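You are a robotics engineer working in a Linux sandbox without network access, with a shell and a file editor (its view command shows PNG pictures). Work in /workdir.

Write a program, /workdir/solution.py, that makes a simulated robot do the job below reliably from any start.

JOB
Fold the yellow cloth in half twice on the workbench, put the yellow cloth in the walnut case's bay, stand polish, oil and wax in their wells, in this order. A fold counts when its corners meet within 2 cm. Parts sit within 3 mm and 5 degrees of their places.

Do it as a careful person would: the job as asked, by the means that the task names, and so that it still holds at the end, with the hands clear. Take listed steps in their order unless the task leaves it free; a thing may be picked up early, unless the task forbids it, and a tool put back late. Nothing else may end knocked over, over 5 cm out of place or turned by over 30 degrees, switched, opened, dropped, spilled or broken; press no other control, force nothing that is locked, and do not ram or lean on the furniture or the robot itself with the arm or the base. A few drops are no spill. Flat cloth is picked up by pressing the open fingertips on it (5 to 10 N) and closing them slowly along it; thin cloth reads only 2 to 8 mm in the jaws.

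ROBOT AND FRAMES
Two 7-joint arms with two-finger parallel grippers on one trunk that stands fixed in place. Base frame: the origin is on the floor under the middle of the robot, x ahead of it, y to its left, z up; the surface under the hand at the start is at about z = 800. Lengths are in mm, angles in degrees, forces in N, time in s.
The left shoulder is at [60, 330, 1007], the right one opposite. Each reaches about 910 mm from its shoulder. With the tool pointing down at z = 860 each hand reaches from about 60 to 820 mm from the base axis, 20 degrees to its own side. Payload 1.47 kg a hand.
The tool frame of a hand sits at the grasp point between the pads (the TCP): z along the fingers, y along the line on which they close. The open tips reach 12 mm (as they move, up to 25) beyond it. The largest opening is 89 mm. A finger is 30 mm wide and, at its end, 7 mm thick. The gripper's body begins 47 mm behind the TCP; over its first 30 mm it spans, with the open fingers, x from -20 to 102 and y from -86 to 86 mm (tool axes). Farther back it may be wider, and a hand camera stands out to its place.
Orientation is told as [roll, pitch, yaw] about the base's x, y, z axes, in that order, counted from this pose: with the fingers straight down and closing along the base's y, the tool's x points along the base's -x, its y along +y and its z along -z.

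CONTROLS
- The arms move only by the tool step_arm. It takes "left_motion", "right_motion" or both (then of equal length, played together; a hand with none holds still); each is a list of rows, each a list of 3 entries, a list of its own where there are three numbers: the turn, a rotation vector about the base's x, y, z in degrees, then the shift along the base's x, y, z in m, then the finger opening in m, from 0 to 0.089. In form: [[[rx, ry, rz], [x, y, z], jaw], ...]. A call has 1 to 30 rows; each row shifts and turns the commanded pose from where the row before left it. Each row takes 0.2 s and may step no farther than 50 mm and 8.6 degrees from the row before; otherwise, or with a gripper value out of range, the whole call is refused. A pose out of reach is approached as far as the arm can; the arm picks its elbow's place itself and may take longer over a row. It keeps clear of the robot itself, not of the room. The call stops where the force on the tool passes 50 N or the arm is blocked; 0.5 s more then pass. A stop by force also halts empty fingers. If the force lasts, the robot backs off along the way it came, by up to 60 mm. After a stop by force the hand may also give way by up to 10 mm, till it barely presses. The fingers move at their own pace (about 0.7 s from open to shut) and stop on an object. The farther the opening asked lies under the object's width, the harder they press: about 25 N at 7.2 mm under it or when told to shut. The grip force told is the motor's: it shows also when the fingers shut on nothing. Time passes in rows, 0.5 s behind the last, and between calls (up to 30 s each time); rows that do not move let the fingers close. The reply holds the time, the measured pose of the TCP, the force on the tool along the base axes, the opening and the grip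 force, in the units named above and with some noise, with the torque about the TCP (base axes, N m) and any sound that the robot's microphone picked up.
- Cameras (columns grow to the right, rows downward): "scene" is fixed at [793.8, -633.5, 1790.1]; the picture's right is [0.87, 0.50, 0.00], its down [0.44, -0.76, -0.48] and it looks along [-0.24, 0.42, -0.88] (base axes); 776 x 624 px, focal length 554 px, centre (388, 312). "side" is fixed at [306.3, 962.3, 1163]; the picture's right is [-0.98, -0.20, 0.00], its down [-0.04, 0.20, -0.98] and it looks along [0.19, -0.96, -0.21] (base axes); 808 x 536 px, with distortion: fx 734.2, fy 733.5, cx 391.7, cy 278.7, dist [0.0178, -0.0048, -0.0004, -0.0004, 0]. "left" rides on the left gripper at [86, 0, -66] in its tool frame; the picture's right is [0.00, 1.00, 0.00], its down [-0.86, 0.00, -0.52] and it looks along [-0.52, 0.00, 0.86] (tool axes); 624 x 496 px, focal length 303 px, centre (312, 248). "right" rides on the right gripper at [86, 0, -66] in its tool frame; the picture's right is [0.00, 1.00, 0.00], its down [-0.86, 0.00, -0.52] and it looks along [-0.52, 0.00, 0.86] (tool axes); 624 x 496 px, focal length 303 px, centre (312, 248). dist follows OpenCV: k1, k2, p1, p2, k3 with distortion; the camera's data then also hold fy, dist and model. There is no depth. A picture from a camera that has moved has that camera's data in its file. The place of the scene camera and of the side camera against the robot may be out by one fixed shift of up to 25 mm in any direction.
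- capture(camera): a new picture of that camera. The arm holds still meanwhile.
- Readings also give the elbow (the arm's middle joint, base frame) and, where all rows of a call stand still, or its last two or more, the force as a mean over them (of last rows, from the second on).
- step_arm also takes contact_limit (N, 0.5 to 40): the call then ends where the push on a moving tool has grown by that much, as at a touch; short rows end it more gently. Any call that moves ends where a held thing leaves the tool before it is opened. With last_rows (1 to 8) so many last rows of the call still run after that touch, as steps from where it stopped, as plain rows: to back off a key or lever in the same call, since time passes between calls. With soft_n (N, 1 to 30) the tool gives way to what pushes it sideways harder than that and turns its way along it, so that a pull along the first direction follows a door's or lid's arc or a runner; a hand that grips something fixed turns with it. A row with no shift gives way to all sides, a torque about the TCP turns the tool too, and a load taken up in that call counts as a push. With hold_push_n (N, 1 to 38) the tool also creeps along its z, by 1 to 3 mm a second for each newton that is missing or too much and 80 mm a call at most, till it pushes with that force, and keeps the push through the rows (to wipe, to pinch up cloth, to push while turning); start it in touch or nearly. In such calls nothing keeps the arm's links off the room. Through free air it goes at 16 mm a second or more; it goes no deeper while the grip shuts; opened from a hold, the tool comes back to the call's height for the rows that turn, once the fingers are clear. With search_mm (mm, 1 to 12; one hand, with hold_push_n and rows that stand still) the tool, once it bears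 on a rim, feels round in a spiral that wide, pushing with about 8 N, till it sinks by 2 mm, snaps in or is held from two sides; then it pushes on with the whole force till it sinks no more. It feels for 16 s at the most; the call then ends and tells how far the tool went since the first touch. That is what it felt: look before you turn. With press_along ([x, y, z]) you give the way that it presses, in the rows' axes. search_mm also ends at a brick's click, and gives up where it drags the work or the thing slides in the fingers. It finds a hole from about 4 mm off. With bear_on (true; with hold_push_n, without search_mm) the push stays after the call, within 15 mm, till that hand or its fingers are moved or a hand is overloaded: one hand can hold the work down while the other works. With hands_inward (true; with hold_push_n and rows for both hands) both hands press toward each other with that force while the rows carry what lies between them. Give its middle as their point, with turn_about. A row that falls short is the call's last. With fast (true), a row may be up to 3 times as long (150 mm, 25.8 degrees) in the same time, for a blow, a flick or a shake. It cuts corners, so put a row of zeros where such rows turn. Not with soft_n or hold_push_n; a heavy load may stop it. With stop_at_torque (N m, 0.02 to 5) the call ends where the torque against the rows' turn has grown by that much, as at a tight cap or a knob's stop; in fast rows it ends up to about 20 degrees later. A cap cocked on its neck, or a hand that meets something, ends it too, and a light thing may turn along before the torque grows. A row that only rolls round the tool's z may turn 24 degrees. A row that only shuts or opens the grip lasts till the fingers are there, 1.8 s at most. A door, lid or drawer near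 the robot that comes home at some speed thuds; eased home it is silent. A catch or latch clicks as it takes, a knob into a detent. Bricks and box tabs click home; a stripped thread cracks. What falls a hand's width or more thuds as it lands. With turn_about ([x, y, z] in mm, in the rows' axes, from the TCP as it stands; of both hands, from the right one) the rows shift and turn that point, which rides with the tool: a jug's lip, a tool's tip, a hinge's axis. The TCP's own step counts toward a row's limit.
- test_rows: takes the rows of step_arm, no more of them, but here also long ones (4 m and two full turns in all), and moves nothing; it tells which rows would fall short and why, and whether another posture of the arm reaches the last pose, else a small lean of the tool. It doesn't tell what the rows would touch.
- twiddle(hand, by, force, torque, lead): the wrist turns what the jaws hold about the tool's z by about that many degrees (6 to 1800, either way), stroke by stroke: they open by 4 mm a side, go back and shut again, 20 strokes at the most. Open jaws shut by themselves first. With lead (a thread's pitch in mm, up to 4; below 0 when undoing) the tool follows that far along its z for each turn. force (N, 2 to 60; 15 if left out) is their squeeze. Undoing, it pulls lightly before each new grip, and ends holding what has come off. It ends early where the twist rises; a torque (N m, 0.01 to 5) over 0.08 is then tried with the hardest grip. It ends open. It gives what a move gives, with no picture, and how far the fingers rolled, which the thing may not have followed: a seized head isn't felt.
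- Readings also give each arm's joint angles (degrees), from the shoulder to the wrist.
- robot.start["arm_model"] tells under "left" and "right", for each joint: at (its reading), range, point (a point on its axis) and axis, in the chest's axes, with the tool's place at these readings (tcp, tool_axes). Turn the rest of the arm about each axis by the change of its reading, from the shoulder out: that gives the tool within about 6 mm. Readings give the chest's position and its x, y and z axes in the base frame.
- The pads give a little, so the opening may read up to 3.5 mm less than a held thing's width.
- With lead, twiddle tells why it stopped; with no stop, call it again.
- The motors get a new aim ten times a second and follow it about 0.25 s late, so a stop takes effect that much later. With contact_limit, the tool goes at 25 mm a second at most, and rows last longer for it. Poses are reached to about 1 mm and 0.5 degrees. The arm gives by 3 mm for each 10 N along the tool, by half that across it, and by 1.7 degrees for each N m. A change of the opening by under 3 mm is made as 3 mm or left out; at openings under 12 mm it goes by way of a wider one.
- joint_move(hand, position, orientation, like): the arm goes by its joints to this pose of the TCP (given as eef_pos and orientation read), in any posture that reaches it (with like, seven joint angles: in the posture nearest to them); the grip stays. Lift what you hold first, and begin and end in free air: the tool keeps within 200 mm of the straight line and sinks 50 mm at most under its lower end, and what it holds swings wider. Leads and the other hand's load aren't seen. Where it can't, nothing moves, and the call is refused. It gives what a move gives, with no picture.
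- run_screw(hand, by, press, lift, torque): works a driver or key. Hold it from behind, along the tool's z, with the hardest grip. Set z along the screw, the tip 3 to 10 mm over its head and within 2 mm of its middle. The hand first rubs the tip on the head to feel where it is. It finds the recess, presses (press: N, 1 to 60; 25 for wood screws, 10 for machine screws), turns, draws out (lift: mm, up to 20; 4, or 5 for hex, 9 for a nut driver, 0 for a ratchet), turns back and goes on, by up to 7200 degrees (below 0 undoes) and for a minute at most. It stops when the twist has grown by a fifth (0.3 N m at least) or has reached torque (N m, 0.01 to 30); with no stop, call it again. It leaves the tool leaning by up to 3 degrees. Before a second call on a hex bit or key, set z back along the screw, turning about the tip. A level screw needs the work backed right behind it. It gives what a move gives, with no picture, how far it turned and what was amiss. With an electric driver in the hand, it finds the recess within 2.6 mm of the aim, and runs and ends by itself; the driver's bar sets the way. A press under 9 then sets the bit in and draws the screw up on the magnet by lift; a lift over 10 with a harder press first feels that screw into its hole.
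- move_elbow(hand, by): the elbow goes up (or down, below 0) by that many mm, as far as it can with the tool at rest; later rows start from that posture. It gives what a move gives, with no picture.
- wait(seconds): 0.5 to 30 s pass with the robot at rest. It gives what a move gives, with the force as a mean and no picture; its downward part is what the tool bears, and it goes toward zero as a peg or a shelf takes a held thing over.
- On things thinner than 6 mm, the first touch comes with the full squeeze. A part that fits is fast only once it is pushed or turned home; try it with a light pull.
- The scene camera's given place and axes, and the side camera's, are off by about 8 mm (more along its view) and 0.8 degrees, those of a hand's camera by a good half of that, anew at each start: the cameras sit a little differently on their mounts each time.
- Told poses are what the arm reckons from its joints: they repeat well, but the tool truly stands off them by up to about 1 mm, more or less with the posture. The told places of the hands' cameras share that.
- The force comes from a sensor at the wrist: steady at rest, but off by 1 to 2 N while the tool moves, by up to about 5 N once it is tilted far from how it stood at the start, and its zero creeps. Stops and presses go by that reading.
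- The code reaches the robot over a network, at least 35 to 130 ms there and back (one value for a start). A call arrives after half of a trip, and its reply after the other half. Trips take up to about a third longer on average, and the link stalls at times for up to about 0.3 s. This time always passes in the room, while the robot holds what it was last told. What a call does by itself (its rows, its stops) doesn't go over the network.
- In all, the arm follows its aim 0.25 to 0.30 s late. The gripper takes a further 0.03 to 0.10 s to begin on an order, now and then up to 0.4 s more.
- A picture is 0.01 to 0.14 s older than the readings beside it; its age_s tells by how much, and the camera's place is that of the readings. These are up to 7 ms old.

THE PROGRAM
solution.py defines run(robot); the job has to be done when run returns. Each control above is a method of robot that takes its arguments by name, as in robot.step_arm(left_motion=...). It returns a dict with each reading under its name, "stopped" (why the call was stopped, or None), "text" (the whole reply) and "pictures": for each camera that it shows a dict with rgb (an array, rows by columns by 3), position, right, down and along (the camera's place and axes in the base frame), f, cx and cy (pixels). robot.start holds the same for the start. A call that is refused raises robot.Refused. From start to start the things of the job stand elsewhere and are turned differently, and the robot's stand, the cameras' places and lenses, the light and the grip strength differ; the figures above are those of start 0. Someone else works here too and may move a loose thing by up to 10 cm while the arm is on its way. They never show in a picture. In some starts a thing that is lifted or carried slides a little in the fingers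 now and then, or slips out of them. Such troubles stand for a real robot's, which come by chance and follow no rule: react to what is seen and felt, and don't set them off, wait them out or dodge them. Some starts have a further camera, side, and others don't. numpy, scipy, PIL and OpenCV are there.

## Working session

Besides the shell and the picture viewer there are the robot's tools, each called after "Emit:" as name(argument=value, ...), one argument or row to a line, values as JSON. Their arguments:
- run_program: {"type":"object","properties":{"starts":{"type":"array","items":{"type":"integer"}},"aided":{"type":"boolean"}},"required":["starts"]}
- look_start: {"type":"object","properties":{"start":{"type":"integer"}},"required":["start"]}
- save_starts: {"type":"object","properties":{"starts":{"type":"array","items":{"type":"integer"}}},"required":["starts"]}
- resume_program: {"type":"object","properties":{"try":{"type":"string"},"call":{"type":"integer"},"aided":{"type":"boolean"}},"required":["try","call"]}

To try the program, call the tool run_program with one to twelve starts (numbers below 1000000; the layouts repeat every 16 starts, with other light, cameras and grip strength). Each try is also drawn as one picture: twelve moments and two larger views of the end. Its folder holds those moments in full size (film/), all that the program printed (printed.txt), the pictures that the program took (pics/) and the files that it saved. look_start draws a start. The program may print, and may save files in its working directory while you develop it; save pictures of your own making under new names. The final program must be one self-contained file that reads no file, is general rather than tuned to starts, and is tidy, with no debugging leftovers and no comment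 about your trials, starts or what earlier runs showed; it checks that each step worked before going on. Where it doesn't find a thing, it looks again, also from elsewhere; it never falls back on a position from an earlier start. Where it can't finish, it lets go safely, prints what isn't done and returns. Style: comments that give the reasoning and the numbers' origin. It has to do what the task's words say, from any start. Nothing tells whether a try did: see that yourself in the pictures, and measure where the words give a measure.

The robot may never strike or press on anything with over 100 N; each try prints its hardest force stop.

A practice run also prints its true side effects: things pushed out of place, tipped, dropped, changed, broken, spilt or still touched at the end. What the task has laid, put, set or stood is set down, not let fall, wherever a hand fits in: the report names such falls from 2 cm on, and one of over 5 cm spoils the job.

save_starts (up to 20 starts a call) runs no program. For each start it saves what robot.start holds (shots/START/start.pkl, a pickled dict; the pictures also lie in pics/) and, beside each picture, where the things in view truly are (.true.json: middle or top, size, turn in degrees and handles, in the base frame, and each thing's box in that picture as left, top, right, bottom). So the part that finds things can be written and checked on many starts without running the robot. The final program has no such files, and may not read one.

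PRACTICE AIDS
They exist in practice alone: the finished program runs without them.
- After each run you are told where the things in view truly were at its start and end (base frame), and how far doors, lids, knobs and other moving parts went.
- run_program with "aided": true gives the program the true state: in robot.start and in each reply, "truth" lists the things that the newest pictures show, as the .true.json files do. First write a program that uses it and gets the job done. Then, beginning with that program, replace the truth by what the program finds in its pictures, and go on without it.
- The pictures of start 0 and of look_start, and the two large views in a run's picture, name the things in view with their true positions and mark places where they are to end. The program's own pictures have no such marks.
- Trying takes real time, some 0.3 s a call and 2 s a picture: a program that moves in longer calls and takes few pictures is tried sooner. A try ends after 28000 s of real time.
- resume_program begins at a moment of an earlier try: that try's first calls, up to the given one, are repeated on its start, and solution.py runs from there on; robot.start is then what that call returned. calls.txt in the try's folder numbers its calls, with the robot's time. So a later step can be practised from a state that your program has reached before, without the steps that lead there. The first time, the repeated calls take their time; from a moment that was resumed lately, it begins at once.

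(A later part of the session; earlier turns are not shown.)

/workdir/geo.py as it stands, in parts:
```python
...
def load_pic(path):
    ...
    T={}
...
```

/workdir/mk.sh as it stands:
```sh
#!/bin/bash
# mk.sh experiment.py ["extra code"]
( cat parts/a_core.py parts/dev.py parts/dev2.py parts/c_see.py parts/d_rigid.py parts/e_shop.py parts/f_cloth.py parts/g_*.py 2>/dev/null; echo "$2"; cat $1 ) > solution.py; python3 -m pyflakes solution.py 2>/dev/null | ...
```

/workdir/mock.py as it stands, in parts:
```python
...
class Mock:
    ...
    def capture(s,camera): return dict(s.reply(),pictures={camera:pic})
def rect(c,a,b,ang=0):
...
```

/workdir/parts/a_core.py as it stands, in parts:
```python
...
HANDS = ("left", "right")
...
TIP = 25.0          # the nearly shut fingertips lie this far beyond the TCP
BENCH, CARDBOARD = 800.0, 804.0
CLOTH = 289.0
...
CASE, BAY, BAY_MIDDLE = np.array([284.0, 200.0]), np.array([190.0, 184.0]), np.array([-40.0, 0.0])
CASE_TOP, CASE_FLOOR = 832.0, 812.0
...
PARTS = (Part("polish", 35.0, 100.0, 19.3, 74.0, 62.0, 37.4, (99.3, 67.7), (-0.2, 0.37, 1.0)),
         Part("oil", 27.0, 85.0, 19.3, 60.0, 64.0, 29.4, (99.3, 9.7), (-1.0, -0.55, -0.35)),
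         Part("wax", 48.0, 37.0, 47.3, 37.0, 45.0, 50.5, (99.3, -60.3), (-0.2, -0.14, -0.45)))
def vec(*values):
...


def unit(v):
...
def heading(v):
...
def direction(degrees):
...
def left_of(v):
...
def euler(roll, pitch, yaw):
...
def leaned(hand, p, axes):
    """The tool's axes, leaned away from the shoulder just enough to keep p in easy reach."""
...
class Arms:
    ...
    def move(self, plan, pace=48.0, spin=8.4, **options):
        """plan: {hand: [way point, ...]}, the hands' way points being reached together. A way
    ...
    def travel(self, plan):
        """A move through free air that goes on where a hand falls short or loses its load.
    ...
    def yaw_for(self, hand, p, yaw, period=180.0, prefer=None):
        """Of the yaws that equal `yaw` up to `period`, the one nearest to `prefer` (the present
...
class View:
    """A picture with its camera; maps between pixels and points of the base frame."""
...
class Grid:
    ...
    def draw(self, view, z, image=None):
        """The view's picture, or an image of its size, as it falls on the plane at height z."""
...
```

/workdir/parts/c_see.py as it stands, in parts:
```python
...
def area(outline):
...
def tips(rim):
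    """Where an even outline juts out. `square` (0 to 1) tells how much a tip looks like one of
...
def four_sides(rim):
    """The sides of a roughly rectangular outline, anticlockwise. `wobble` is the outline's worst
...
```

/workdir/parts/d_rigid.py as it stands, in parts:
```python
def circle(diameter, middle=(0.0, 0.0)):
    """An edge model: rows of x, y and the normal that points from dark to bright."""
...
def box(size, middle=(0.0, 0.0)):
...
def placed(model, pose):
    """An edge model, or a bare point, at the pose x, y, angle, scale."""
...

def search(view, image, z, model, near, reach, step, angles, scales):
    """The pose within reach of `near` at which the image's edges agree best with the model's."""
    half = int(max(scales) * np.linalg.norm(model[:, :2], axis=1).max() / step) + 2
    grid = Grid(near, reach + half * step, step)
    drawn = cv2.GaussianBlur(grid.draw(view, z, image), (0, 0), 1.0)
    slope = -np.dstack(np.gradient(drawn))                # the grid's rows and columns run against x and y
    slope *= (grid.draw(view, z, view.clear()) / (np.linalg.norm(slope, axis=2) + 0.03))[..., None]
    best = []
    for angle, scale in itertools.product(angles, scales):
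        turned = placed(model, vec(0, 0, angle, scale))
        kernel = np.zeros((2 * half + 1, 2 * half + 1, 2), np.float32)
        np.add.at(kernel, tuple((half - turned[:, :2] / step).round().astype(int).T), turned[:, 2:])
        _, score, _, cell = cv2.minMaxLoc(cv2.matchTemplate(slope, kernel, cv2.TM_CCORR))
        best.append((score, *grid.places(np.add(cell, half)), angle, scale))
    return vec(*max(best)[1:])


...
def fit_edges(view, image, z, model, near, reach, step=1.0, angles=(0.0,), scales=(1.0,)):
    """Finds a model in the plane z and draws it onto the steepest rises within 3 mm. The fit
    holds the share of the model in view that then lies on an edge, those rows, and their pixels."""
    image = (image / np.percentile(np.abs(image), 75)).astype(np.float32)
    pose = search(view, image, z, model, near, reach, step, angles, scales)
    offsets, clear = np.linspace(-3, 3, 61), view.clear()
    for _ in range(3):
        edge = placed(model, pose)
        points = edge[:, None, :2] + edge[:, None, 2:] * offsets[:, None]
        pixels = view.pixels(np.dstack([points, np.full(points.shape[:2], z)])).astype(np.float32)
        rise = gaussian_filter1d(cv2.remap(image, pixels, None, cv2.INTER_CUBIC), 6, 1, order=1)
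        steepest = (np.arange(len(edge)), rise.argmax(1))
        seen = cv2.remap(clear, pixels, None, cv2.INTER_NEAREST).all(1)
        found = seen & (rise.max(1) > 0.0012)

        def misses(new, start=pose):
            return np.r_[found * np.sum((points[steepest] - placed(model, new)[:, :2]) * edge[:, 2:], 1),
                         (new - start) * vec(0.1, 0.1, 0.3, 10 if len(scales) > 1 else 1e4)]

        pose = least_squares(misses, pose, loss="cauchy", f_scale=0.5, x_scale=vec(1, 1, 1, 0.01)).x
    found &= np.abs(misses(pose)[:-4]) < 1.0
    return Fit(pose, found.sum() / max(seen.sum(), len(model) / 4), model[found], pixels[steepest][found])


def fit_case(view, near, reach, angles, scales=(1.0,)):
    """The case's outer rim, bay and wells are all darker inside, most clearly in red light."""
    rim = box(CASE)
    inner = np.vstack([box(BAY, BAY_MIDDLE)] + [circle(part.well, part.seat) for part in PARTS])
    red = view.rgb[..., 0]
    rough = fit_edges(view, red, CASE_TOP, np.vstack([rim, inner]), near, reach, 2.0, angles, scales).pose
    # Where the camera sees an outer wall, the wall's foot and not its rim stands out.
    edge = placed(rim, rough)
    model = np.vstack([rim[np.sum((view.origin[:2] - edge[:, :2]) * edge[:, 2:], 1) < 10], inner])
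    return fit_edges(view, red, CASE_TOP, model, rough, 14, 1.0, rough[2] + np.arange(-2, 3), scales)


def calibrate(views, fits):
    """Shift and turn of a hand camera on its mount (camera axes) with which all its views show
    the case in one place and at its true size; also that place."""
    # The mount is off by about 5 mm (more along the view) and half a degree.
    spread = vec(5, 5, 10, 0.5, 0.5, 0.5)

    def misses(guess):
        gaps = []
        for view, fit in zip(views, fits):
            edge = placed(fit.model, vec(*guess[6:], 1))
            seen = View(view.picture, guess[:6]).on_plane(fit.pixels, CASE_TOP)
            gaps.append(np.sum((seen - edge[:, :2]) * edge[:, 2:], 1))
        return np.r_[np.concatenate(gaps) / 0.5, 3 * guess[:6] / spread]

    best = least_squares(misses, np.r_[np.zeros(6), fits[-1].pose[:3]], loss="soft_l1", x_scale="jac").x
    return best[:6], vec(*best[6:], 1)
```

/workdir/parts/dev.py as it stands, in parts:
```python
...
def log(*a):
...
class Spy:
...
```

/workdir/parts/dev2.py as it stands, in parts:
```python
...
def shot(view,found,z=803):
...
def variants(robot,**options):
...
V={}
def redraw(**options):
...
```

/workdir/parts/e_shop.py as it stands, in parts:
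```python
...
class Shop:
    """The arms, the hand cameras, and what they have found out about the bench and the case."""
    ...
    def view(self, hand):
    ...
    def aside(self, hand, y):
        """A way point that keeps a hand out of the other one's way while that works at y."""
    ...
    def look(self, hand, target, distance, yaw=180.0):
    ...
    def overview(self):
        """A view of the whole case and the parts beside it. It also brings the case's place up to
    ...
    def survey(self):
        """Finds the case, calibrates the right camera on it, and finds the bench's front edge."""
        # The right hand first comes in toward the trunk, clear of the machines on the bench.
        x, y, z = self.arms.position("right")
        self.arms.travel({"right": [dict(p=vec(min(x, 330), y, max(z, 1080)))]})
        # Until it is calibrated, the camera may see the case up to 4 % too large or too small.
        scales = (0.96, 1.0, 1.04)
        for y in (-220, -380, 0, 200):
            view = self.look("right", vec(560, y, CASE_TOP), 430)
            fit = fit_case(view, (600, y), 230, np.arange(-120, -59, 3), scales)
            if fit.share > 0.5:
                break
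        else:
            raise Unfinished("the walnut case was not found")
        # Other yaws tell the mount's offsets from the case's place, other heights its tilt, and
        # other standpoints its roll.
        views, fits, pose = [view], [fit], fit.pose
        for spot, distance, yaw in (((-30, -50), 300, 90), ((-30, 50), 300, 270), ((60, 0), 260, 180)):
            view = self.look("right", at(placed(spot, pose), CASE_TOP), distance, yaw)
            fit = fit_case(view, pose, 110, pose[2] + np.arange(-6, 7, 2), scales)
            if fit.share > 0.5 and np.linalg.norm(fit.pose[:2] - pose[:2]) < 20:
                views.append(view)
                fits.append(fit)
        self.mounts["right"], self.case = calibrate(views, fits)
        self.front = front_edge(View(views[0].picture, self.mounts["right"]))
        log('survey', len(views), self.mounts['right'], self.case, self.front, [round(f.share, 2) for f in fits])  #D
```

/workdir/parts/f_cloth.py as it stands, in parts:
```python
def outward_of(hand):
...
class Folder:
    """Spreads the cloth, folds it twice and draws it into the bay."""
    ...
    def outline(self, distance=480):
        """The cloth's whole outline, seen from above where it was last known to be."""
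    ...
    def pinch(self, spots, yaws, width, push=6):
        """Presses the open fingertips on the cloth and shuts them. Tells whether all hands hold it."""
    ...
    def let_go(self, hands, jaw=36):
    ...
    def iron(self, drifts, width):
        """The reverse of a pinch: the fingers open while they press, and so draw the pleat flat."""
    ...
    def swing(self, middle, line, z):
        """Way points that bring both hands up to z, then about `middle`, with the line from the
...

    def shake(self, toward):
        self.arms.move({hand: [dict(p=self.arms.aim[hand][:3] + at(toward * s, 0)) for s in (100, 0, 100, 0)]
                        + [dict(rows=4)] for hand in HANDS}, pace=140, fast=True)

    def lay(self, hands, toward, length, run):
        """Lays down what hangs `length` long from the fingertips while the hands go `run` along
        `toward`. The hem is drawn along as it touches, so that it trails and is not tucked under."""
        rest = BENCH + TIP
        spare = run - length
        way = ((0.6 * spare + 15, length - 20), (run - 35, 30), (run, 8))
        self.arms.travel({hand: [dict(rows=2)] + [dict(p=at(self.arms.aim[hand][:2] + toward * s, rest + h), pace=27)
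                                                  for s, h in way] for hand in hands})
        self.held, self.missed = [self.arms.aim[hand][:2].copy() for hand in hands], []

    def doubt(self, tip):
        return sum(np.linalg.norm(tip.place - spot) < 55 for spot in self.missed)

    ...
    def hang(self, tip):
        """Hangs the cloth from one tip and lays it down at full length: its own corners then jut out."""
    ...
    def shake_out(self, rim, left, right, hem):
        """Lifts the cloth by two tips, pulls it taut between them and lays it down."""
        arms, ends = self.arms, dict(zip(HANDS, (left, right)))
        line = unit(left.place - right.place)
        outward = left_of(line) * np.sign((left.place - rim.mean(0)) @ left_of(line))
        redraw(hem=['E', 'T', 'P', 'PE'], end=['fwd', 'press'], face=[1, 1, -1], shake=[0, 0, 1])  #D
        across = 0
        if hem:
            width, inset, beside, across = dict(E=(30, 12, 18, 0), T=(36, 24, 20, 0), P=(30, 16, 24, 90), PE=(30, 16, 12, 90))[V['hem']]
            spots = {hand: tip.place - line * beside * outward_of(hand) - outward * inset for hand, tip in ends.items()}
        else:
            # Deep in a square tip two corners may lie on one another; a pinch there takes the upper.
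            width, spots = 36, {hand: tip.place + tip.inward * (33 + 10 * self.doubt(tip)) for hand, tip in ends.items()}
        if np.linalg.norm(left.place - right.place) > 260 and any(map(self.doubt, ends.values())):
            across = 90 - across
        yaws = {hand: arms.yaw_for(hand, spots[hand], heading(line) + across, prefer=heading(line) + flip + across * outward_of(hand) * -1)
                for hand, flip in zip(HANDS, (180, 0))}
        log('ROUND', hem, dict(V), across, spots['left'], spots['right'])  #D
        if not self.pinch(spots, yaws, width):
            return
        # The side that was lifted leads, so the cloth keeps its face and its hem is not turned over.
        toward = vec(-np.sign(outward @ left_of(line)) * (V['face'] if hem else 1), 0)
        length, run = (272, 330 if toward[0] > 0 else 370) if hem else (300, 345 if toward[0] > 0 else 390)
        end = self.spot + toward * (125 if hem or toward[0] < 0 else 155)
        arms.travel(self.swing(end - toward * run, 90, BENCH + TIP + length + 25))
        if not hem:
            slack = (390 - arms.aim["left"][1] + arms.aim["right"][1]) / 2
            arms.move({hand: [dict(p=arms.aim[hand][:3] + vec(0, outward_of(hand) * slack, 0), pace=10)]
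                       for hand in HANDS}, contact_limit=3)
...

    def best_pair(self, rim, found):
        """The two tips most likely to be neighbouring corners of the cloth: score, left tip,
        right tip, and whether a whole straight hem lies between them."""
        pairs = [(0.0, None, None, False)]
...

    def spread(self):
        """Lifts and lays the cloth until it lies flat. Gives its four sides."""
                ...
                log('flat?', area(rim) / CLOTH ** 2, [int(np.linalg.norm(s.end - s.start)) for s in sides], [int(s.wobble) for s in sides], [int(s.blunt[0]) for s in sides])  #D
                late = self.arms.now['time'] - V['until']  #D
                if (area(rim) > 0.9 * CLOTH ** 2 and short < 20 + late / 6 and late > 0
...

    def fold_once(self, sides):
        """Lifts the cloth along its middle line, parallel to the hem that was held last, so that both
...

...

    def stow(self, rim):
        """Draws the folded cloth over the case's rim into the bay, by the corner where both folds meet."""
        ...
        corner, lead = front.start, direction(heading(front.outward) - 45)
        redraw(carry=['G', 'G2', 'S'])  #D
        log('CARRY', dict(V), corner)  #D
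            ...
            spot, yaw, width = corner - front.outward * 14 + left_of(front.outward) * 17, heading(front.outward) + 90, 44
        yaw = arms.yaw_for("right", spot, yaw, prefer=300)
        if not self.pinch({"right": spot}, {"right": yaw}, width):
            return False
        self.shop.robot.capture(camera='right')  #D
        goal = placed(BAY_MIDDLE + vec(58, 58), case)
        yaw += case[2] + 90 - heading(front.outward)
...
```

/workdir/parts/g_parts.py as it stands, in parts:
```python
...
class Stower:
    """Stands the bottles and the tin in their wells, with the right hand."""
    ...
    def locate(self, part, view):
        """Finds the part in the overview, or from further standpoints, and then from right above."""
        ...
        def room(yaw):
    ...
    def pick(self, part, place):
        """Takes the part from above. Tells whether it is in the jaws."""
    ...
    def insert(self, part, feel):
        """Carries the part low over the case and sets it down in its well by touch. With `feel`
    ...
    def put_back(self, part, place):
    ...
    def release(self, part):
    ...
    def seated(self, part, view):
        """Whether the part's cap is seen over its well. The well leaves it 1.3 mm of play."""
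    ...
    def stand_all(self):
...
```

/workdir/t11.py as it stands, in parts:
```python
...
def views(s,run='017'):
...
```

```bash
cd /workdir; python3 - <<'E'
p='parts/d_rigid.py'; s=open(p).read()
def sub(a,b,new):
    global s
    i=s.index(a); j=s.index(b,i) if b else len(s); s=s[:i]+new+s[j:]
sub('def fit_case','def calibrate','''def fit_case(view, near, reach, angles, scales=(1.0,)):
    """The case's outer rim, bay and wells are all darker inside. Red less blue tells walnut from
    cardboard in shadow too; red alone gives the sharper edges."""
    rim = box(CASE)
    inner = np.vstack([box(BAY, BAY_MIDDLE)] + [circle(part.well, part.seat) for part in PARTS])
    warmth = view.rgb @ vec(1, 0, -1)
    pose = search(view, warmth, CASE_TOP, np.vstack([rim, inner]), near, reach, 2.0, angles, scales)
    # Where the camera sees an outer wall, the wall's foot and not its rim stands out.
    edge = placed(rim, pose)
    model = np.vstack([rim[np.sum((view.origin[:2] - edge[:, :2]) * edge[:, 2:], 1) < 10], inner])
    pose = search(view, warmth, CASE_TOP, model, pose, 14, 1.0, pose[2] + np.arange(-2, 3), scales)
    return fit_edges(view, view.rgb[..., 0], CASE_TOP, model, pose, 2, 1.0, pose[2:3], scales)


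''')
s=s.replace("grid.draw(view, z, image), (0, 0), 1.0)","grid.draw(view, z, levelled(image)), (0, 0), 1.0)")
s=s.replace('''    image = (image / np.percentile(np.abs(image), 75)).astype(np.float32)
    pose = search(view, image, z, model, near, reach, step, angles, scales)
    offsets, clear = np.linspace(-3, 3, 61), view.clear()
''','''    pose = search(view, image, z, model, near, reach, step, angles, scales)
    image, offsets, clear = levelled(image), np.linspace(-3, 3, 61), view.clear()
''')
s=s.replace("def search(",'''def levelled(image):
    return (image / np.percentile(np.abs(image), 75)).astype(np.float32)


def search(''')
open(p,'w').write(s)
E
cat > t13.py <<'E'
from t11 import *
for s in range(100,112):
    d=f'runs/017_start{s}'; fs=sorted(glob.glob(d+'/pics/*right.png'))[1:5]; vs=[View(geo.load_pic(f)) for f in fs]; sc=(0.96,1,1.04); t=time.time()
    fits=[fit_case(vs[0],(600,-220),230,np.arange(-120,-59,3),sc)]; fits+=[fit_case(v,fits[0].pose,110,fits[0].pose[2]+np.arange(-6,7,2),sc) for v in vs[1:]]
    m,c=calibrate(vs,fits); V2,c0=views(s); out=[]; t=time.time()-t
    for k,v in enumerate(V2[:20]):
        v=View(v.picture,m)
        if v.origin[2]>1130:
            f=fit_case(v,c,120,c[2]+np.arange(-24,25,2)); e=f.pose-c; out.append('%.2f(%.1f,%.1f,%.1f)'%(f.share,*e[:3]))
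    print(s,[round(float(f.share),2) for f in fits],c[:3],*out[:5])
E
python3 t13.py; grep -h "walnut" runs/017_start10[0-3]/printed.txt runs/017_start101/calls.txt | head -3
```

```text
100 [0.87, 0.92, 0.79, 0.93] [618.8 -75.7 -89. ] 0.90(0.7,-3.0,0.0) 0.83(0.7,-2.8,0.0) 0.79(1.1,-2.9,0.0)
101 [0.9, 1.0, 0.6, 0.91] [ 622.  -349.9  -90.6] 1.00(0.2,-0.2,-0.0) 0.94(0.5,-0.4,0.0) 0.90(0.4,-0.1,0.0) 0.82(5.3,-1.5,0.8) 0.81(5.7,-1.5,0.8)
102 [0.93, 0.97, 0.56, 0.93] [ 613.1 -221.7  -90.4] 0.92(1.9,-0.1,-0.0) 0.87(8.5,1.9,0.4) 0.82(8.3,2.1,0.3) 0.83(5.1,-1.5,0.8) 0.82(5.1,-1.7,0.8)
103 [0.93, 0.96, 0.94, 0.91] [ 616.9 -307.9  -91. ] 0.91(1.1,-1.0,0.1) 0.86(0.9,-0.3,0.1) 0.82(1.3,2.3,-0.2)
104 [0.95, 1.0, 0.63, 0.89] [ 561.9 -284.6  -91.6] 0.91(2.9,1.4,-0.5) 0.85(3.0,1.4,-0.4) 0.81(3.0,1.4,-0.4) 0.79(10.8,1.7,0.4) 0.77(10.2,1.7,0.3)
105 [0.88, 0.96, 0.96, 0.83] [ 657.  -362.4  -91.9] 0.99(0.4,-0.6,0.0) 0.90(0.3,-0.5,0.1) 0.85(0.6,-0.4,0.0)
106 [0.98, 0.99, 0.96, 0.92] [ 572.  -279.5  -90.6] 0.90(1.8,-0.9,-0.1) 0.87(1.2,-1.1,0.0) 0.84(1.5,-1.0,0.1) 0.80(1.4,-0.2,-0.1) 0.78(1.3,-0.1,-0.1)
107 [0.91, 0.99, 0.93, 0.83] [ 625.6 -216.3  -91.9] 0.85(0.9,-0.0,0.0) 0.83(1.1,0.0,0.0) 0.77(1.1,0.6,0.0) 0.75(-0.8,0.5,-0.6) 0.74(-0.9,0.7,-0.6)
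108 [0.96, 0.99, 0.96, 0.93] [ 569.5 -357.7  -90.9] 0.91(1.2,-1.1,0.0) 0.91(-8.4,45.3,6.9) 0.87(-8.4,45.5,6.9) 0.84(-8.2,45.3,6.9)
109 [0.89, 0.99, 0.91, 0.91] [ 611.5 -206.4  -93.6] 0.98(1.1,-0.8,-0.1) 0.89(1.2,-0.1,-0.0) 0.85(1.5,-0.2,-0.0) 0.76(0.9,0.1,-0.0) 0.84(2.7,-1.9,0.3)
110 [0.93, 0.99, 0.89, 0.93] [ 601.9 -230.8  -92.8] 0.91(0.6,-0.3,0.0) 0.84(0.3,-0.2,0.1) 0.80(-0.2,-1.1,-0.2) 0.81(0.1,-1.1,-0.2) 0.82(-0.2,-0.9,-0.2)
111 [0.97, 1.0, 0.95, 0.94] [ 558. -250.  -92.] 0.91(1.7,0.1,0.0) 0.87(1.4,0.0,0.0) 0.81(1.4,1.4,0.0) 0.81(1.4,1.1,-0.1) 0.82(1.5,1.3,-0.1)
```

```bash
cd /workdir; sed -i 's/if fit.share > 0.5 and np/if fit.share > 0.7 and np/' parts/e_shop.py; cat > an3.py <<'E'
import sys,glob,re,ast,numpy as np
for run in sys.argv[1:]:
  for d in sorted(glob.glob(f'runs/{run}_*')):
    L=open(d+'/log.txt').read().split('\n')
    idx=[i for i,l in enumerate(L) if l.startswith('M1')]
    if not idx: continue
    i=idx[0]; caps=lambda ls:[(l.split()[2],np.array(ast.literal_eval(re.search(r'\[\[.*\]\]',l).group(0)))) for l in ls if ' cap ' in l and '[[' in l]
    C=caps(L[:i])[-1][1]; print(d[5:],'flat sides',[int(np.linalg.norm(C[k]-C[k-1])) for k in range(4)],'z',(C[:,2]-800).tolist(),[l[6:] for l in L[:i] if l.startswith('flat?')][-1:] )
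    end=[j for j,l in enumerate(L) if l.startswith('PART')]; n=0
    for cam,C in caps(L[i:end[0] if end else None])[:9]:
        P=sorted((np.linalg.norm(C[a]-C[b]),a,b) for a in range(4) for b in range(a))
        if P[-1][0]>200:
            a,b=P[0][1:]; c,e=[k for k in range(4) if k not in (a,b)]
            s='%s %s z%d,%d | %s z%d,%d'%(cam[0],(C[a]-C[b]).tolist(),C[a,2]-800,C[b,2]-800,(C[c]-C[e]).tolist(),C[c,2]-800,C[e,2]-800)
        else: s='%s max %d %s'%(cam[0],P[-1][0],(C-[*C.mean(0)[:2].round(),800]).astype(int).tolist())
        print('    ',s)
E
python3 an3.py 016 | cut -c1-150
```

```text
(no output)
```

```bash
cd /workdir; grep -n -i "fold\|^V\|^M" runs/016_start2/log.txt | head; ls runs | cut -d_ -f1 | uniq -c; python3 an3.py 017 | cut -c1-150
```

```text
1:V {'hem': (40, 17), 'm1': (28, 22), 'm2': (44, 17, 6)}
      1 002
      6 003
      8 004
      1 005
      1 006
      1 007
      1 008
      1 009
      1 010
      1 011
      1 012
      1 013
      1 014
      6 015
     10 016
     12 017
017_start100 flat sides [273, 284, 233, 287] z [2, 14, 1, 1] ['0.9 [257, 293, 266, 284] [1, 9, 1, 1] [2, 0, 2, 4]']
     s [6, -24, -7] z1,8 | [-4, -20, 30] z41,11
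     s [18, -18, -3] z5,8 | [-11, -2, 40] z58,18
     r [23, -12, -3] z5,8 | [-14, -31, 8] z-15,-23
     r [23, -12, -3] z5,8 | [-14, -31, 8] z-15,-23
     r [23, -12, -3] z5,8 | [-14, -31, 8] z-15,-23
     r [23, -12, -3] z5,8 | [-14, -31, 8] z-15,-23
     r [23, -12, -3] z5,8 | [-14, -31, 8] z-15,-23
     r [23, -12, -3] z5,8 | [-14, -31, 8] z-15,-23
     r [23, -12, -3] z5,8 | [-14, -31, 8] z-15,-23
017_start102 flat sides [292, 272, 294, 281] z [15, 15, 7, 2] ['0.99 [286, 290, 290, 292] [1, 6, 1, 2] [6, 6, 12, 3]']
     s [1, 13, 2] z31,29 | [-3, 26, 2] z41,39
     s [2, 16, 0] z31,31 | [-1, 31, -5] z41,46
     r [1, 3, 0] z7,7 | [11, 15, 24] z28,4
     l [7, 4, -4] z3,7 | [-9, 2, 12] z16,4
     l [5, 3, -2] z5,7 | [-6, 0, 13] z17,4
     l [7, 4, -3] z4,7 | [-12, 4, 12] z16,4
     l [2, 3, -1] z6,7 | [-10, 4, 13] z17,4
     l [3, 1, 0] z6,6 | [-12, 12, 11] z15,4
     l [0, 0, 1] z8,7 | [-8, 8, 12] z16,4
017_start103 flat sides [285, 281, 287, 283] z [14, 15, 8, 5] ['1.02 [287, 292, 295, 295] [1, 1, 3, 2] [2, 2, 10, 5]']
     s [14, -21, 7] z35,28 | [-12, 28, -2] z32,34
     r [9, -3, -13] z5,18 | [-8, 8, 17] z24,7
     l [3, -15, -13] z5,18 | [-15, 6, 12] z17,5
     l [12, -5, -12] z5,17 | [-2, 13, 15] z21,6
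     l [3, -10, -12] z8,20 | [-14, 6, 13] z18,5
     l [4, -9, -11] z8,19 | [-12, 4, 13] z18,5
     l [5, -7, -12] z8,20 | [-18, 9, 14] z18,4
     l [6, -7, -10] z8,18 | [-16, 7, 13] z17,4
017_start104 flat sides [280, 271, 287, 286] z [1, 9, 1, 17] ['0.98 [277, 291, 291, 288] [1, 3, 2, 9] [5, 4, 6, 6]']
     s [11, -1, 0] z33,33 | [9, -14, 0] z31,31
     s [12, 0, 1] z33,32 | [9, -11, -1] z31,32
     r [-8, 3, 8] z17,9 | [-12, 6, -2] z12,14
     l [9, -9, 3] z11,8 | [17, -7, -9] z9,18
     l [10, -8, 2] z14,12 | [12, -5, -8] z9,17
     l [11, -6, 3] z11,8 | [14, -5, -8] z9,17
     l [11, -5, 3] z10,7 | [13, -5, -8] z9,17
     l [8, -8, 4] z11,7 | [17, -7, -8] z9,17
     l [8, -9, 2] z14,12 | [10, -2, -8] z9,17
017_start107 flat sides [284, 279, 282, 291] z [5, 1, 1, 3] ['0.98 [288, 289, 279, 293] [2, 4, 2, 7] [9, 10, 2, 10]']
     s [-6, -1, -4] z32,36 | [0, -14, 5] z34,29
     r [-8, 3, -1] z4,5 | [1, -13, -2] z10,12
     l [3, -2, -1] z4,5 | [-10, -16, -2] z9,11
     l [1, -1, -1] z4,5 | [-9, -15, -1] z9,10
     l [8, -8, -1] z4,5 | [-11, -16, -1] z9,10
     l [7, -7, -1] z4,5 | [-13, -16, 0] z9,9
     l [11, -11, 0] z5,5 | [-11, -14, -1] z9,10
     l [10, -11, 0] z5,5 | [-13, -14, -1] z9,10
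017_start109 flat sides [261, 269, 256, 278] z [1, 4, 1, 15] ['0.91 [260, 293, 258, 294] [1, 1, 5, 3] [5, 20, 4, 13]']
     s [9, -4, 1] z2,1 | [-57, 24, -1] z61,62
     s [9, -2, 1] z2,1 | [-74, 75, -1] z65,66
     r [10, -2, 2] z2,0 | [-53, 10, -18] z-18,0
     r [8, -6, 0] z1,1 | [-35, -19, 1] z1,0
     r [8, -6, 0] z1,1 | [-35, -19, 1] z1,0
     r [8, -6, 0] z1,1 | [-35, -19, 1] z1,0
     r [8, -6, 0] z1,1 | [-35, -19, 1] z1,0
     r [8, -6, 0] z1,1 | [-35, -19, 1] z1,0
     r [8, -6, 0] z1,1 | [-35, -19, 1] z1,0
017_start110 flat sides [294, 288, 265, 291] z [1, 1, 4, 1] ['0.99 [299, 294, 270, 290] [1, 2, 2, 9] [7, 8, 1, 6]']
     s [1, 2, -4] z27,31 | [-6, 2, -3] z32,35
     s [2, 0, -3] z29,32 | [-5, 0, -4] z32,36
     r [0, 7, 4] z6,2 | [-8, 17, 7] z26,19
     l [1, 5, 3] z6,3 | [-6, 18, 6] z25,19
     l [0, 4, 3] z6,3 | [-5, 18, 7] z26,19
     l [1, 4, 3] z6,3 | [-5, 18, 6] z25,19
     l [0, 3, 2] z6,4 | [-2, 17, 8] z26,18
     r max 41 [[-9, 14, 3], [-14, 14, 2], [15, -15, 1], [9, -13, 1]]
     r max 32 [[-10, 13, 1], [-11, 11, 2], [12, -10, 1], [9, -13, 1]]
017_start111 flat sides [286, 286, 294, 292] z [5, 1, 1, 12] ['1.01 [293, 291, 291, 290] [1, 1, 1, 3] [4, 3, 1, 9]']
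     s [-15, -27, -3] z33,36 | [-28, -41, 21] z55,34
     s [-2, -11, -5] z30,35 | [-15, -28, -7] z28,35
     r [0, 2, -1] z5,6 | [-15, 3, -18] z2,20
     l [11, -4, 0] z5,5 | [-19, -1, -17] z1,18
     l [3, -2, 0] z5,5 | [-18, -1, -17] z2,19
     l [11, -7, 0] z5,5 | [-21, -2, -17] z2,19
     l [6, -4, 0] z5,5 | [-19, 0, -18] z2,20
     l [13, -9, 0] z5,5 | [-21, -3, -17] z2,19
     l [8, -6, 0] z5,5 | [-19, 0, -18] z2,20
```

```bash
cd /workdir; cp parts/f_cloth.py old/f_cloth_017.py; python3 - <<'E'
p='parts/f_cloth.py'; s=open(p).read()
def sub(a,b,new):
    global s
    i=s.index(a); j=s.index(b,i) if b else len(s); s=s[:i]+new+s[j:]
sub('    def shake(','    def lay(','')
sub('    def doubt(','    def doubt(','''    def draw_on(self, length, end):
        """Lowers what hangs `length` long from the fingertips in front of the bench and draws it on
        over the edge, which combs the hem straight, until the hands are at x = `end`."""
        rest, high = BENCH + TIP, length - 70
        way = ((self.shop.front - 30, high), (self.shop.front + high, 0.2 * high + 12), (end, 8))
        self.arms.travel({hand: [dict(rows=2)] + [dict(p=vec(x, self.arms.aim[hand][1], rest + h), pace=30)
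                                                  for x, h in way] for hand in HANDS})
        self.held, self.missed = [self.arms.aim[hand][:2].copy() for hand in HANDS], []

    def smooth(self, corners):
        """Strokes shut fingertips out toward corners, given as {hand: (place, outward)}, and presses these flat."""
        arms, plan = self.arms, {}
        for hand, (place, outward) in corners.items():
            yaw = arms.yaw_for(hand, place, heading(outward) + 90, prefer=90 + 180 * (hand == "right") + 90 * outward_of(hand))
            tip = TIP * leaned(hand, at(place, BENCH + TIP), euler(0, 0, yaw))[:2, 2]
            plan[hand] = [dict(p=at(place - outward * 75 - tip, 890), roll=0, pitch=0, yaw=yaw, jaw=0),
                          dict(z=834, pace=28), dict(p=at(place - outward * 14 - tip, 832), pace=14)]
        for hand in set(HANDS) - set(corners):
            plan[hand] = [self.shop.aside(hand, self.spot[1] - 100)]
        arms.travel(plan)
        arms.move({hand: [dict(rows=5)] for hand in corners}, hold_push_n=3)
        arms.move({hand: [dict(z=890, pace=35)] for hand in corners})

''')
sub("        redraw(hem=","        log('ROUND'",'''        redraw(hem=['D', 'T', 'R'], end=['fwd', 'press'])  #D
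        if hem:
            width, inset, beside = dict(D=(36, 23, 23), T=(44, 30, 30), R=(36, 41, 25))[V['hem']]
            spots = {hand: tip.place - line * beside * outward_of(hand) - outward * (inset + 8 * self.doubt(tip)) for hand, tip in ends.items()}
        else:
            # Deep in a square tip two corners may lie on one another; a pinch there takes the upper.
            width, spots = 36, {hand: tip.place + tip.inward * (33 + 10 * self.doubt(tip)) for hand, tip in ends.items()}
        yaws = {hand: arms.yaw_for(hand, spots[hand], heading(line), prefer=heading(line) + flip)
                for hand, flip in zip(HANDS, (180, 0))}
''')
s=s.replace("log('ROUND', hem, dict(V), across,","log('ROUND', hem, V['hem'], V['end'],")
sub("        toward = vec(-np.sign","    def best_pair",'''        toward = vec(-np.sign(outward @ left_of(line)), 0)
        length, run = (289 - inset, 330 if toward[0] > 0 else 370) if hem else (300, 345 if toward[0] > 0 else 390)
        end = self.spot + toward * (125 if hem or toward[0] < 0 else 155)
        start = vec(self.shop.front - 30, end[1]) if toward[0] > 0 else end - toward * run
        arms.travel(self.swing(start, 90, BENCH + TIP + length + 25))
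        if not hem:
            slack = (390 - arms.aim["left"][1] + arms.aim["right"][1]) / 2
            arms.move({hand: [dict(p=arms.aim[hand][:3] + vec(0, outward_of(hand) * slack, 0), pace=10)]
                       for hand in HANDS}, contact_limit=3)
            arms.move({hand: [dict(p=arms.aim[hand][:3] - vec(0, outward_of(hand) * 4, 0))] for hand in HANDS})
        log('LAY', toward[0])  #D
        if toward[0] > 0:
            self.draw_on(length, end[0])
        else:
            self.lay(HANDS, toward, length, run)
        if V['end'] == 'press':
            arms.move({hand: [dict(p=at(arms.aim[hand][:2] - toward * 7, 830), pace=4)] for hand in HANDS})
            self.iron(dict.fromkeys(HANDS, toward * width / 2), width + 6)
        else:
            self.let_go(HANDS)
        self.place = self.spot

''')
sub("                late = self.arms","            score, left",'''                if area(rim) > 0.9 * CLOTH ** 2 and short < 22 + attempt and max(max(side.blunt) for side in sides) < 14 + attempt:
                    return sides
            if self.arms.now['time'] > V['until']: break  #D
''')
sub("    def fold_once","    def stow",'''    def corners(self, sides):
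        return [(sides[k].start, unit(sides[k].outward + sides[k - 1].outward)) for k in range(4)]

    def smooth_all(self, corners):
        """Smooths the corners, two at a time where the hands have room."""
        corners = sorted(corners, key=lambda corner: -corner[0][0])
        while corners:
            pair = sorted(corners[:2], key=lambda corner: -corner[0][1])
            if len(pair) == 2 and pair[0][0][1] - pair[1][0][1] > 230:
                self.smooth(dict(zip(HANDS, pair)))
                del corners[:2]
            else:
                corner = corners.pop(0)
                self.smooth({"left" if corner[0][1] > 120 else "right": corner})

    def fold_once(self, sides):
        """Lifts the cloth along its middle line, parallel to the hem that was held last, so that both
        halves hang, and lays them down together."""
        ridge = np.mean(self.held, 0)
        k = int(np.argmax([(side.start + side.end - 2 * ridge) @ side.outward for side in sides]))
        redraw(m1=[(44, 20), (36, 16)])  #D
        width, inset = V['m1']
        spots = []
        for side, corner in ((sides[(k + 1) % 4], sides[k].end), (sides[k - 1], sides[k].start)):
            other = side.start + side.end - corner
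            # Most of what the held hem's ridge takes up comes out again as it hangs.
            half = (0.7 * CLOTH + 0.3 * np.linalg.norm(other - corner)) / 2
            spots.append(corner + unit(other - corner) * half - side.outward * inset)
        spots = dict(zip(HANDS, sorted(spots, key=lambda spot: -spot[1])))
        yaw = heading(spots["left"] - spots["right"])
        log('M1', dict(V), sides[k].outward)  #D
        if not self.pinch(spots, dict.fromkeys(HANDS, yaw), width):
            return False
        if V['second'] == 'two':
            end = vec(self.shop.front + 180, max(self.edge + 60, -40))
            self.arms.travel(self.swing(end + vec(0, 220), 180, 985))
            self.lay(HANDS, vec(0, -1), 130, 220)
            self.place = end + vec(0, 60)
        else:
            self.arms.travel(self.swing(vec(self.shop.front - 30, self.spot[1]), 90, 985))
            self.draw_on(130, self.shop.front + 185)
            self.place = self.spot - vec(60, 0)
        self.let_go(HANDS)
        return True

    def packet_place(self):
        """Where the corner in which both folds meet is laid down: on the bay's diagonal."""
        toward = direction(self.shop.case[2] + 90)
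        bay = placed(BAY_MIDDLE, self.shop.case)
        short = bay[0] + 70 - self.shop.front - 190
        return bay + toward * (70 - short) + left_of(toward) * (short - 70), toward

    def fold_again(self, sides):
        """The same across the folded cloth. Both folds then meet in the corner that points to the bay."""
        free, spine = (max(sides, key=lambda side: sign * side.outward[1]) for sign in (1, -1))
        redraw(m2=[(44, 17, 6), (56, 17, 6)])  #D
        log('M2', dict(V))  #D
        width, inset, push = V['m2']
        spots = {"left": (free.start + free.end) / 2 - free.outward * inset,
                 "right": (spine.start + spine.end) / 2 - spine.outward * 12}
        line = heading(spots["left"] - spots["right"])
        spots["left"] += direction(line) * max(116 - np.linalg.norm(spots["left"] - spots["right"]), 0)
        if not self.pinch(spots, {"left": line + 180, "right": line}, width, push):
            return False
        self.shop.robot.capture(camera='left')  #D
        corner, toward = self.packet_place()
        end = corner + left_of(toward) * 70
        self.arms.travel(self.swing(vec(self.shop.front - 30, end[1]), 90, 985))
        self.draw_on(128, end[0])
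        self.let_go(HANDS)
        self.place = end - toward * 60
        return True

    def fold_by_centre(self, sides):
        """Lifts the folded cloth by the middle of its fold, so that both its halves hang from there."""
        arms = self.arms
        spine = max(sides, key=lambda side: side.outward[0])
        spot = (spine.start + spine.end) / 2 - spine.outward * 13
        redraw(c2=[36, 44, 56], lean=[0, 25, 45, 45])  #D
        log('C2', dict(V))  #D
        if not self.pinch({"right": spot}, {"right": heading(spine.outward) + 180}, V['c2']):
            return False
        corner, toward = self.packet_place()
        along = direction(heading(toward) - 45)
        end = corner - along * 20
        lean = V['lean']
        arms.travel({"right": [dict(p=at(spot - spine.outward * 15, 920), pace=20),
                               dict(p=at(spot - spine.outward * 70, 1045), pitch=lean, pace=25)]})
        for k in range(2):
            arms.travel({"right": [dict(p=at(end - along * 250, 1045), yaw=heading(along) + 270, pitch=lean, pace=30), dict(rows=3)]})
            self.shop.robot.capture(camera='scene')  #D
            self.lay(["right"], along, 190, 250)
            if k == 0:
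                self.shop.robot.capture(camera='scene')  #D
                arms.travel({"right": [dict(p=at(end - along * 130, 1045), pace=30)]})
        self.let_go(["right"])
        self.place = corner - along * 100
        return True

''')
sub("        redraw(carry=","        yaw = arms.yaw_for(\"right\", spot, yaw, prefer=300)",'''        log('CARRY', corner)  #D
        spot, yaw, width = corner - lead * 28, heading(lead), 76
''')
s=s.replace("        self.shop.robot.capture(camera='right')  #D\n","")
open(p,'w').write(s)
E
cat > x3.py <<'E'
def run(robot):
    robot=SPY[0]=Spy(robot)
    variants(robot,until=[190],second=['two','one','one'])
    shop=Shop(robot); shop.survey(); f=Folder(shop)
    try:
        sides=f.spread(); log('SMOOTH0')
        f.smooth_all(f.corners(sides)); sides=four_sides(f.outline())
        if f.fold_once(sides):
            log('FOLD1'); sides=four_sides(f.outline(380))
            key=(lambda c:-c[0][1]) if V['second']=='two' else (lambda c:c[0][0])
            log('SMOOTH1'); f.smooth_all(sorted(f.corners(sides),key=key)[:2]); sides=four_sides(f.outline(380))
            if (f.fold_again if V['second']=='two' else f.fold_by_centre)(sides):
                log('FOLD2'); sides=four_sides(f.outline(300))
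                log('SMOOTH2'); f.smooth_all([min(f.corners(sides),key=lambda c:c[0][0]-c[0][1])])
                if f.stow(f.outline(300)):
                    log('STOWED'); v=shop.look('right',at(f.place,812),300); shot(v,np.array([f.place+d for d in ((50,50),(-50,50),(-50,-50),(50,-50))]),816)
    except Exception as e:
        import traceback; log('unfinished',traceback.format_exc())
    if shop.arms.now['time']<230:
        try: Stower(shop).stand_all()
        except Unfinished as e: log('unfinished',e)
E
cat > m1.py <<'E'
f=Folder(shop); rim=rect(f.spot,289,289,5)
for i in range(14):
    sc,l,r,hem=f.best_pair(rim,tips(rim)); f.shake_out(rim,l,r,hem and i>1)
f.hang(tips(rim)[0])
f.shake_out(rim,l,r,hem); f.smooth_all(f.corners(four_sides(rim)))
for V['second'] in ('one','two'):
    f.fold_once(four_sides(rim)); f.held=[vec(500,100),vec(500,-100)]
print(f.fold_again(four_sides(rect((380,0),289,147))))
print(f.fold_by_centre(four_sides(rect((380,0),147,289))))
f.smooth_all(f.corners(four_sides(rect((380,0),289,147)))[:2])
f.stow(rect(f.place,147,147))
s=Stower(shop); v=shop.overview()
for p in PARTS:
    m.held=p.width-1.5; pl=s.locate(p,v); print(pl,s.pick(p,pl),s.insert(p,True)); s.put_back(p,pl); s.release(p); print(s.seated(p,v))
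E
./mk.sh x3.py; python3 mock.py m1.py; grep -c . /tmp/mock/log.txt; grep -A14 SMOOTH /tmp/mock/log.txt | head -3; sed -n '/^C2/,+14p' /tmp/mock/log.txt | cut -c1-150
```

```text
True
True
[ 624.32373762 -511.74064265] True True
False
[ 548.98405498 -508.16275083] True True
False
[ 473.5509125  -505.41905027] True True
False
322
C2 {'until': 0, 'hem': 'R', 'end': 'press', 'second': 'two', 'm1': (44, 20), 'm2': (56, 17, 6), 'c2': 44, 'lean': 0}
#191 t=350.8(0s) l[330.0, 293.0, 1080.0] [0, 0, -90] F[0.0, 0.0, 0.0] w36.0 g0| r[440.5, -0.0, 890.0] [0, 0, -180] F[0.0, 0.0, 0.0] w44.0 g0|  
#192 t=351.7(0s) r[440.5, -0.0, 836.0] [0, 0, -180] F[0.0, 0.0, 0.0] w44.0 g0|  
#193 t=353.4(0s) r[440.5, -0.0, 836.0] [0, 0, -180] F[0.0, 0.0, 0.0] w44.0 g0|  
#194 t=354.3(0s) r[440.5, -0.0, 836.0] [0, 0, -180] F[0.0, 0.0, 0.0] w4.0 g0|  
#195 t=355.0(0s) r[440.5, -0.0, 845.6] [0, 0, -180] F[0.0, 0.0, 0.0] w4.0 g0|  
#196 t=357.5(0s) r[370.5, -0.0, 1045.0] [0, 0, -180] F[0.0, 0.0, 0.0] w4.0 g0|  
#197 t=360.0(0s) r[211.8, 98.6, 1045.0] [0, 0, -137] F[0.0, 0.0, 0.0] w4.0 g0|  
#198 cap scene
#199 t=363.5(0s) r[382.3, -84.2, 833.0] [0, 0, -137] F[0.0, 0.0, 0.0] w4.0 g0|  
#200 cap scene
#201 t=365.8(0s) r[293.7, 10.9, 1045.0] [0, 0, -137] F[0.0, 0.0, 0.0] w4.0 g0|  
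#202 t=367.7(0s) r[211.8, 98.6, 1045.0] [0, 0, -137] F[0.0, 0.0, 0.0] w4.0 g0|  
#203 cap scene
#204 t=371.2(0s) r[382.3, -84.2, 833.0] [0, 0, -137] F[0.0, 0.0, 0.0] w4.0 g0|  
```

```bash
cd /workdir; python3 - <<'E'
p='parts/f_cloth.py'; s=open(p).read()
s=s.replace('''heading(outward) + 90, prefer=90 + 180 * (hand == "right") + 90 * outward_of(hand))''','''180 + 90 * outward_of(hand), period=360)''')
s=s.replace('''yaw = arms.yaw_for(hand, place, 180 + 90 * outward_of(hand), period=360)''','''yaw = arms.yaw_for(hand, place, 0, period=1, prefer=180 + 90 * outward_of(hand))''')
open(p,'w').write(s)
E
./mk.sh x3.py; python3 mock.py m1.py >/dev/null; echo ok
```

```text
ok
```

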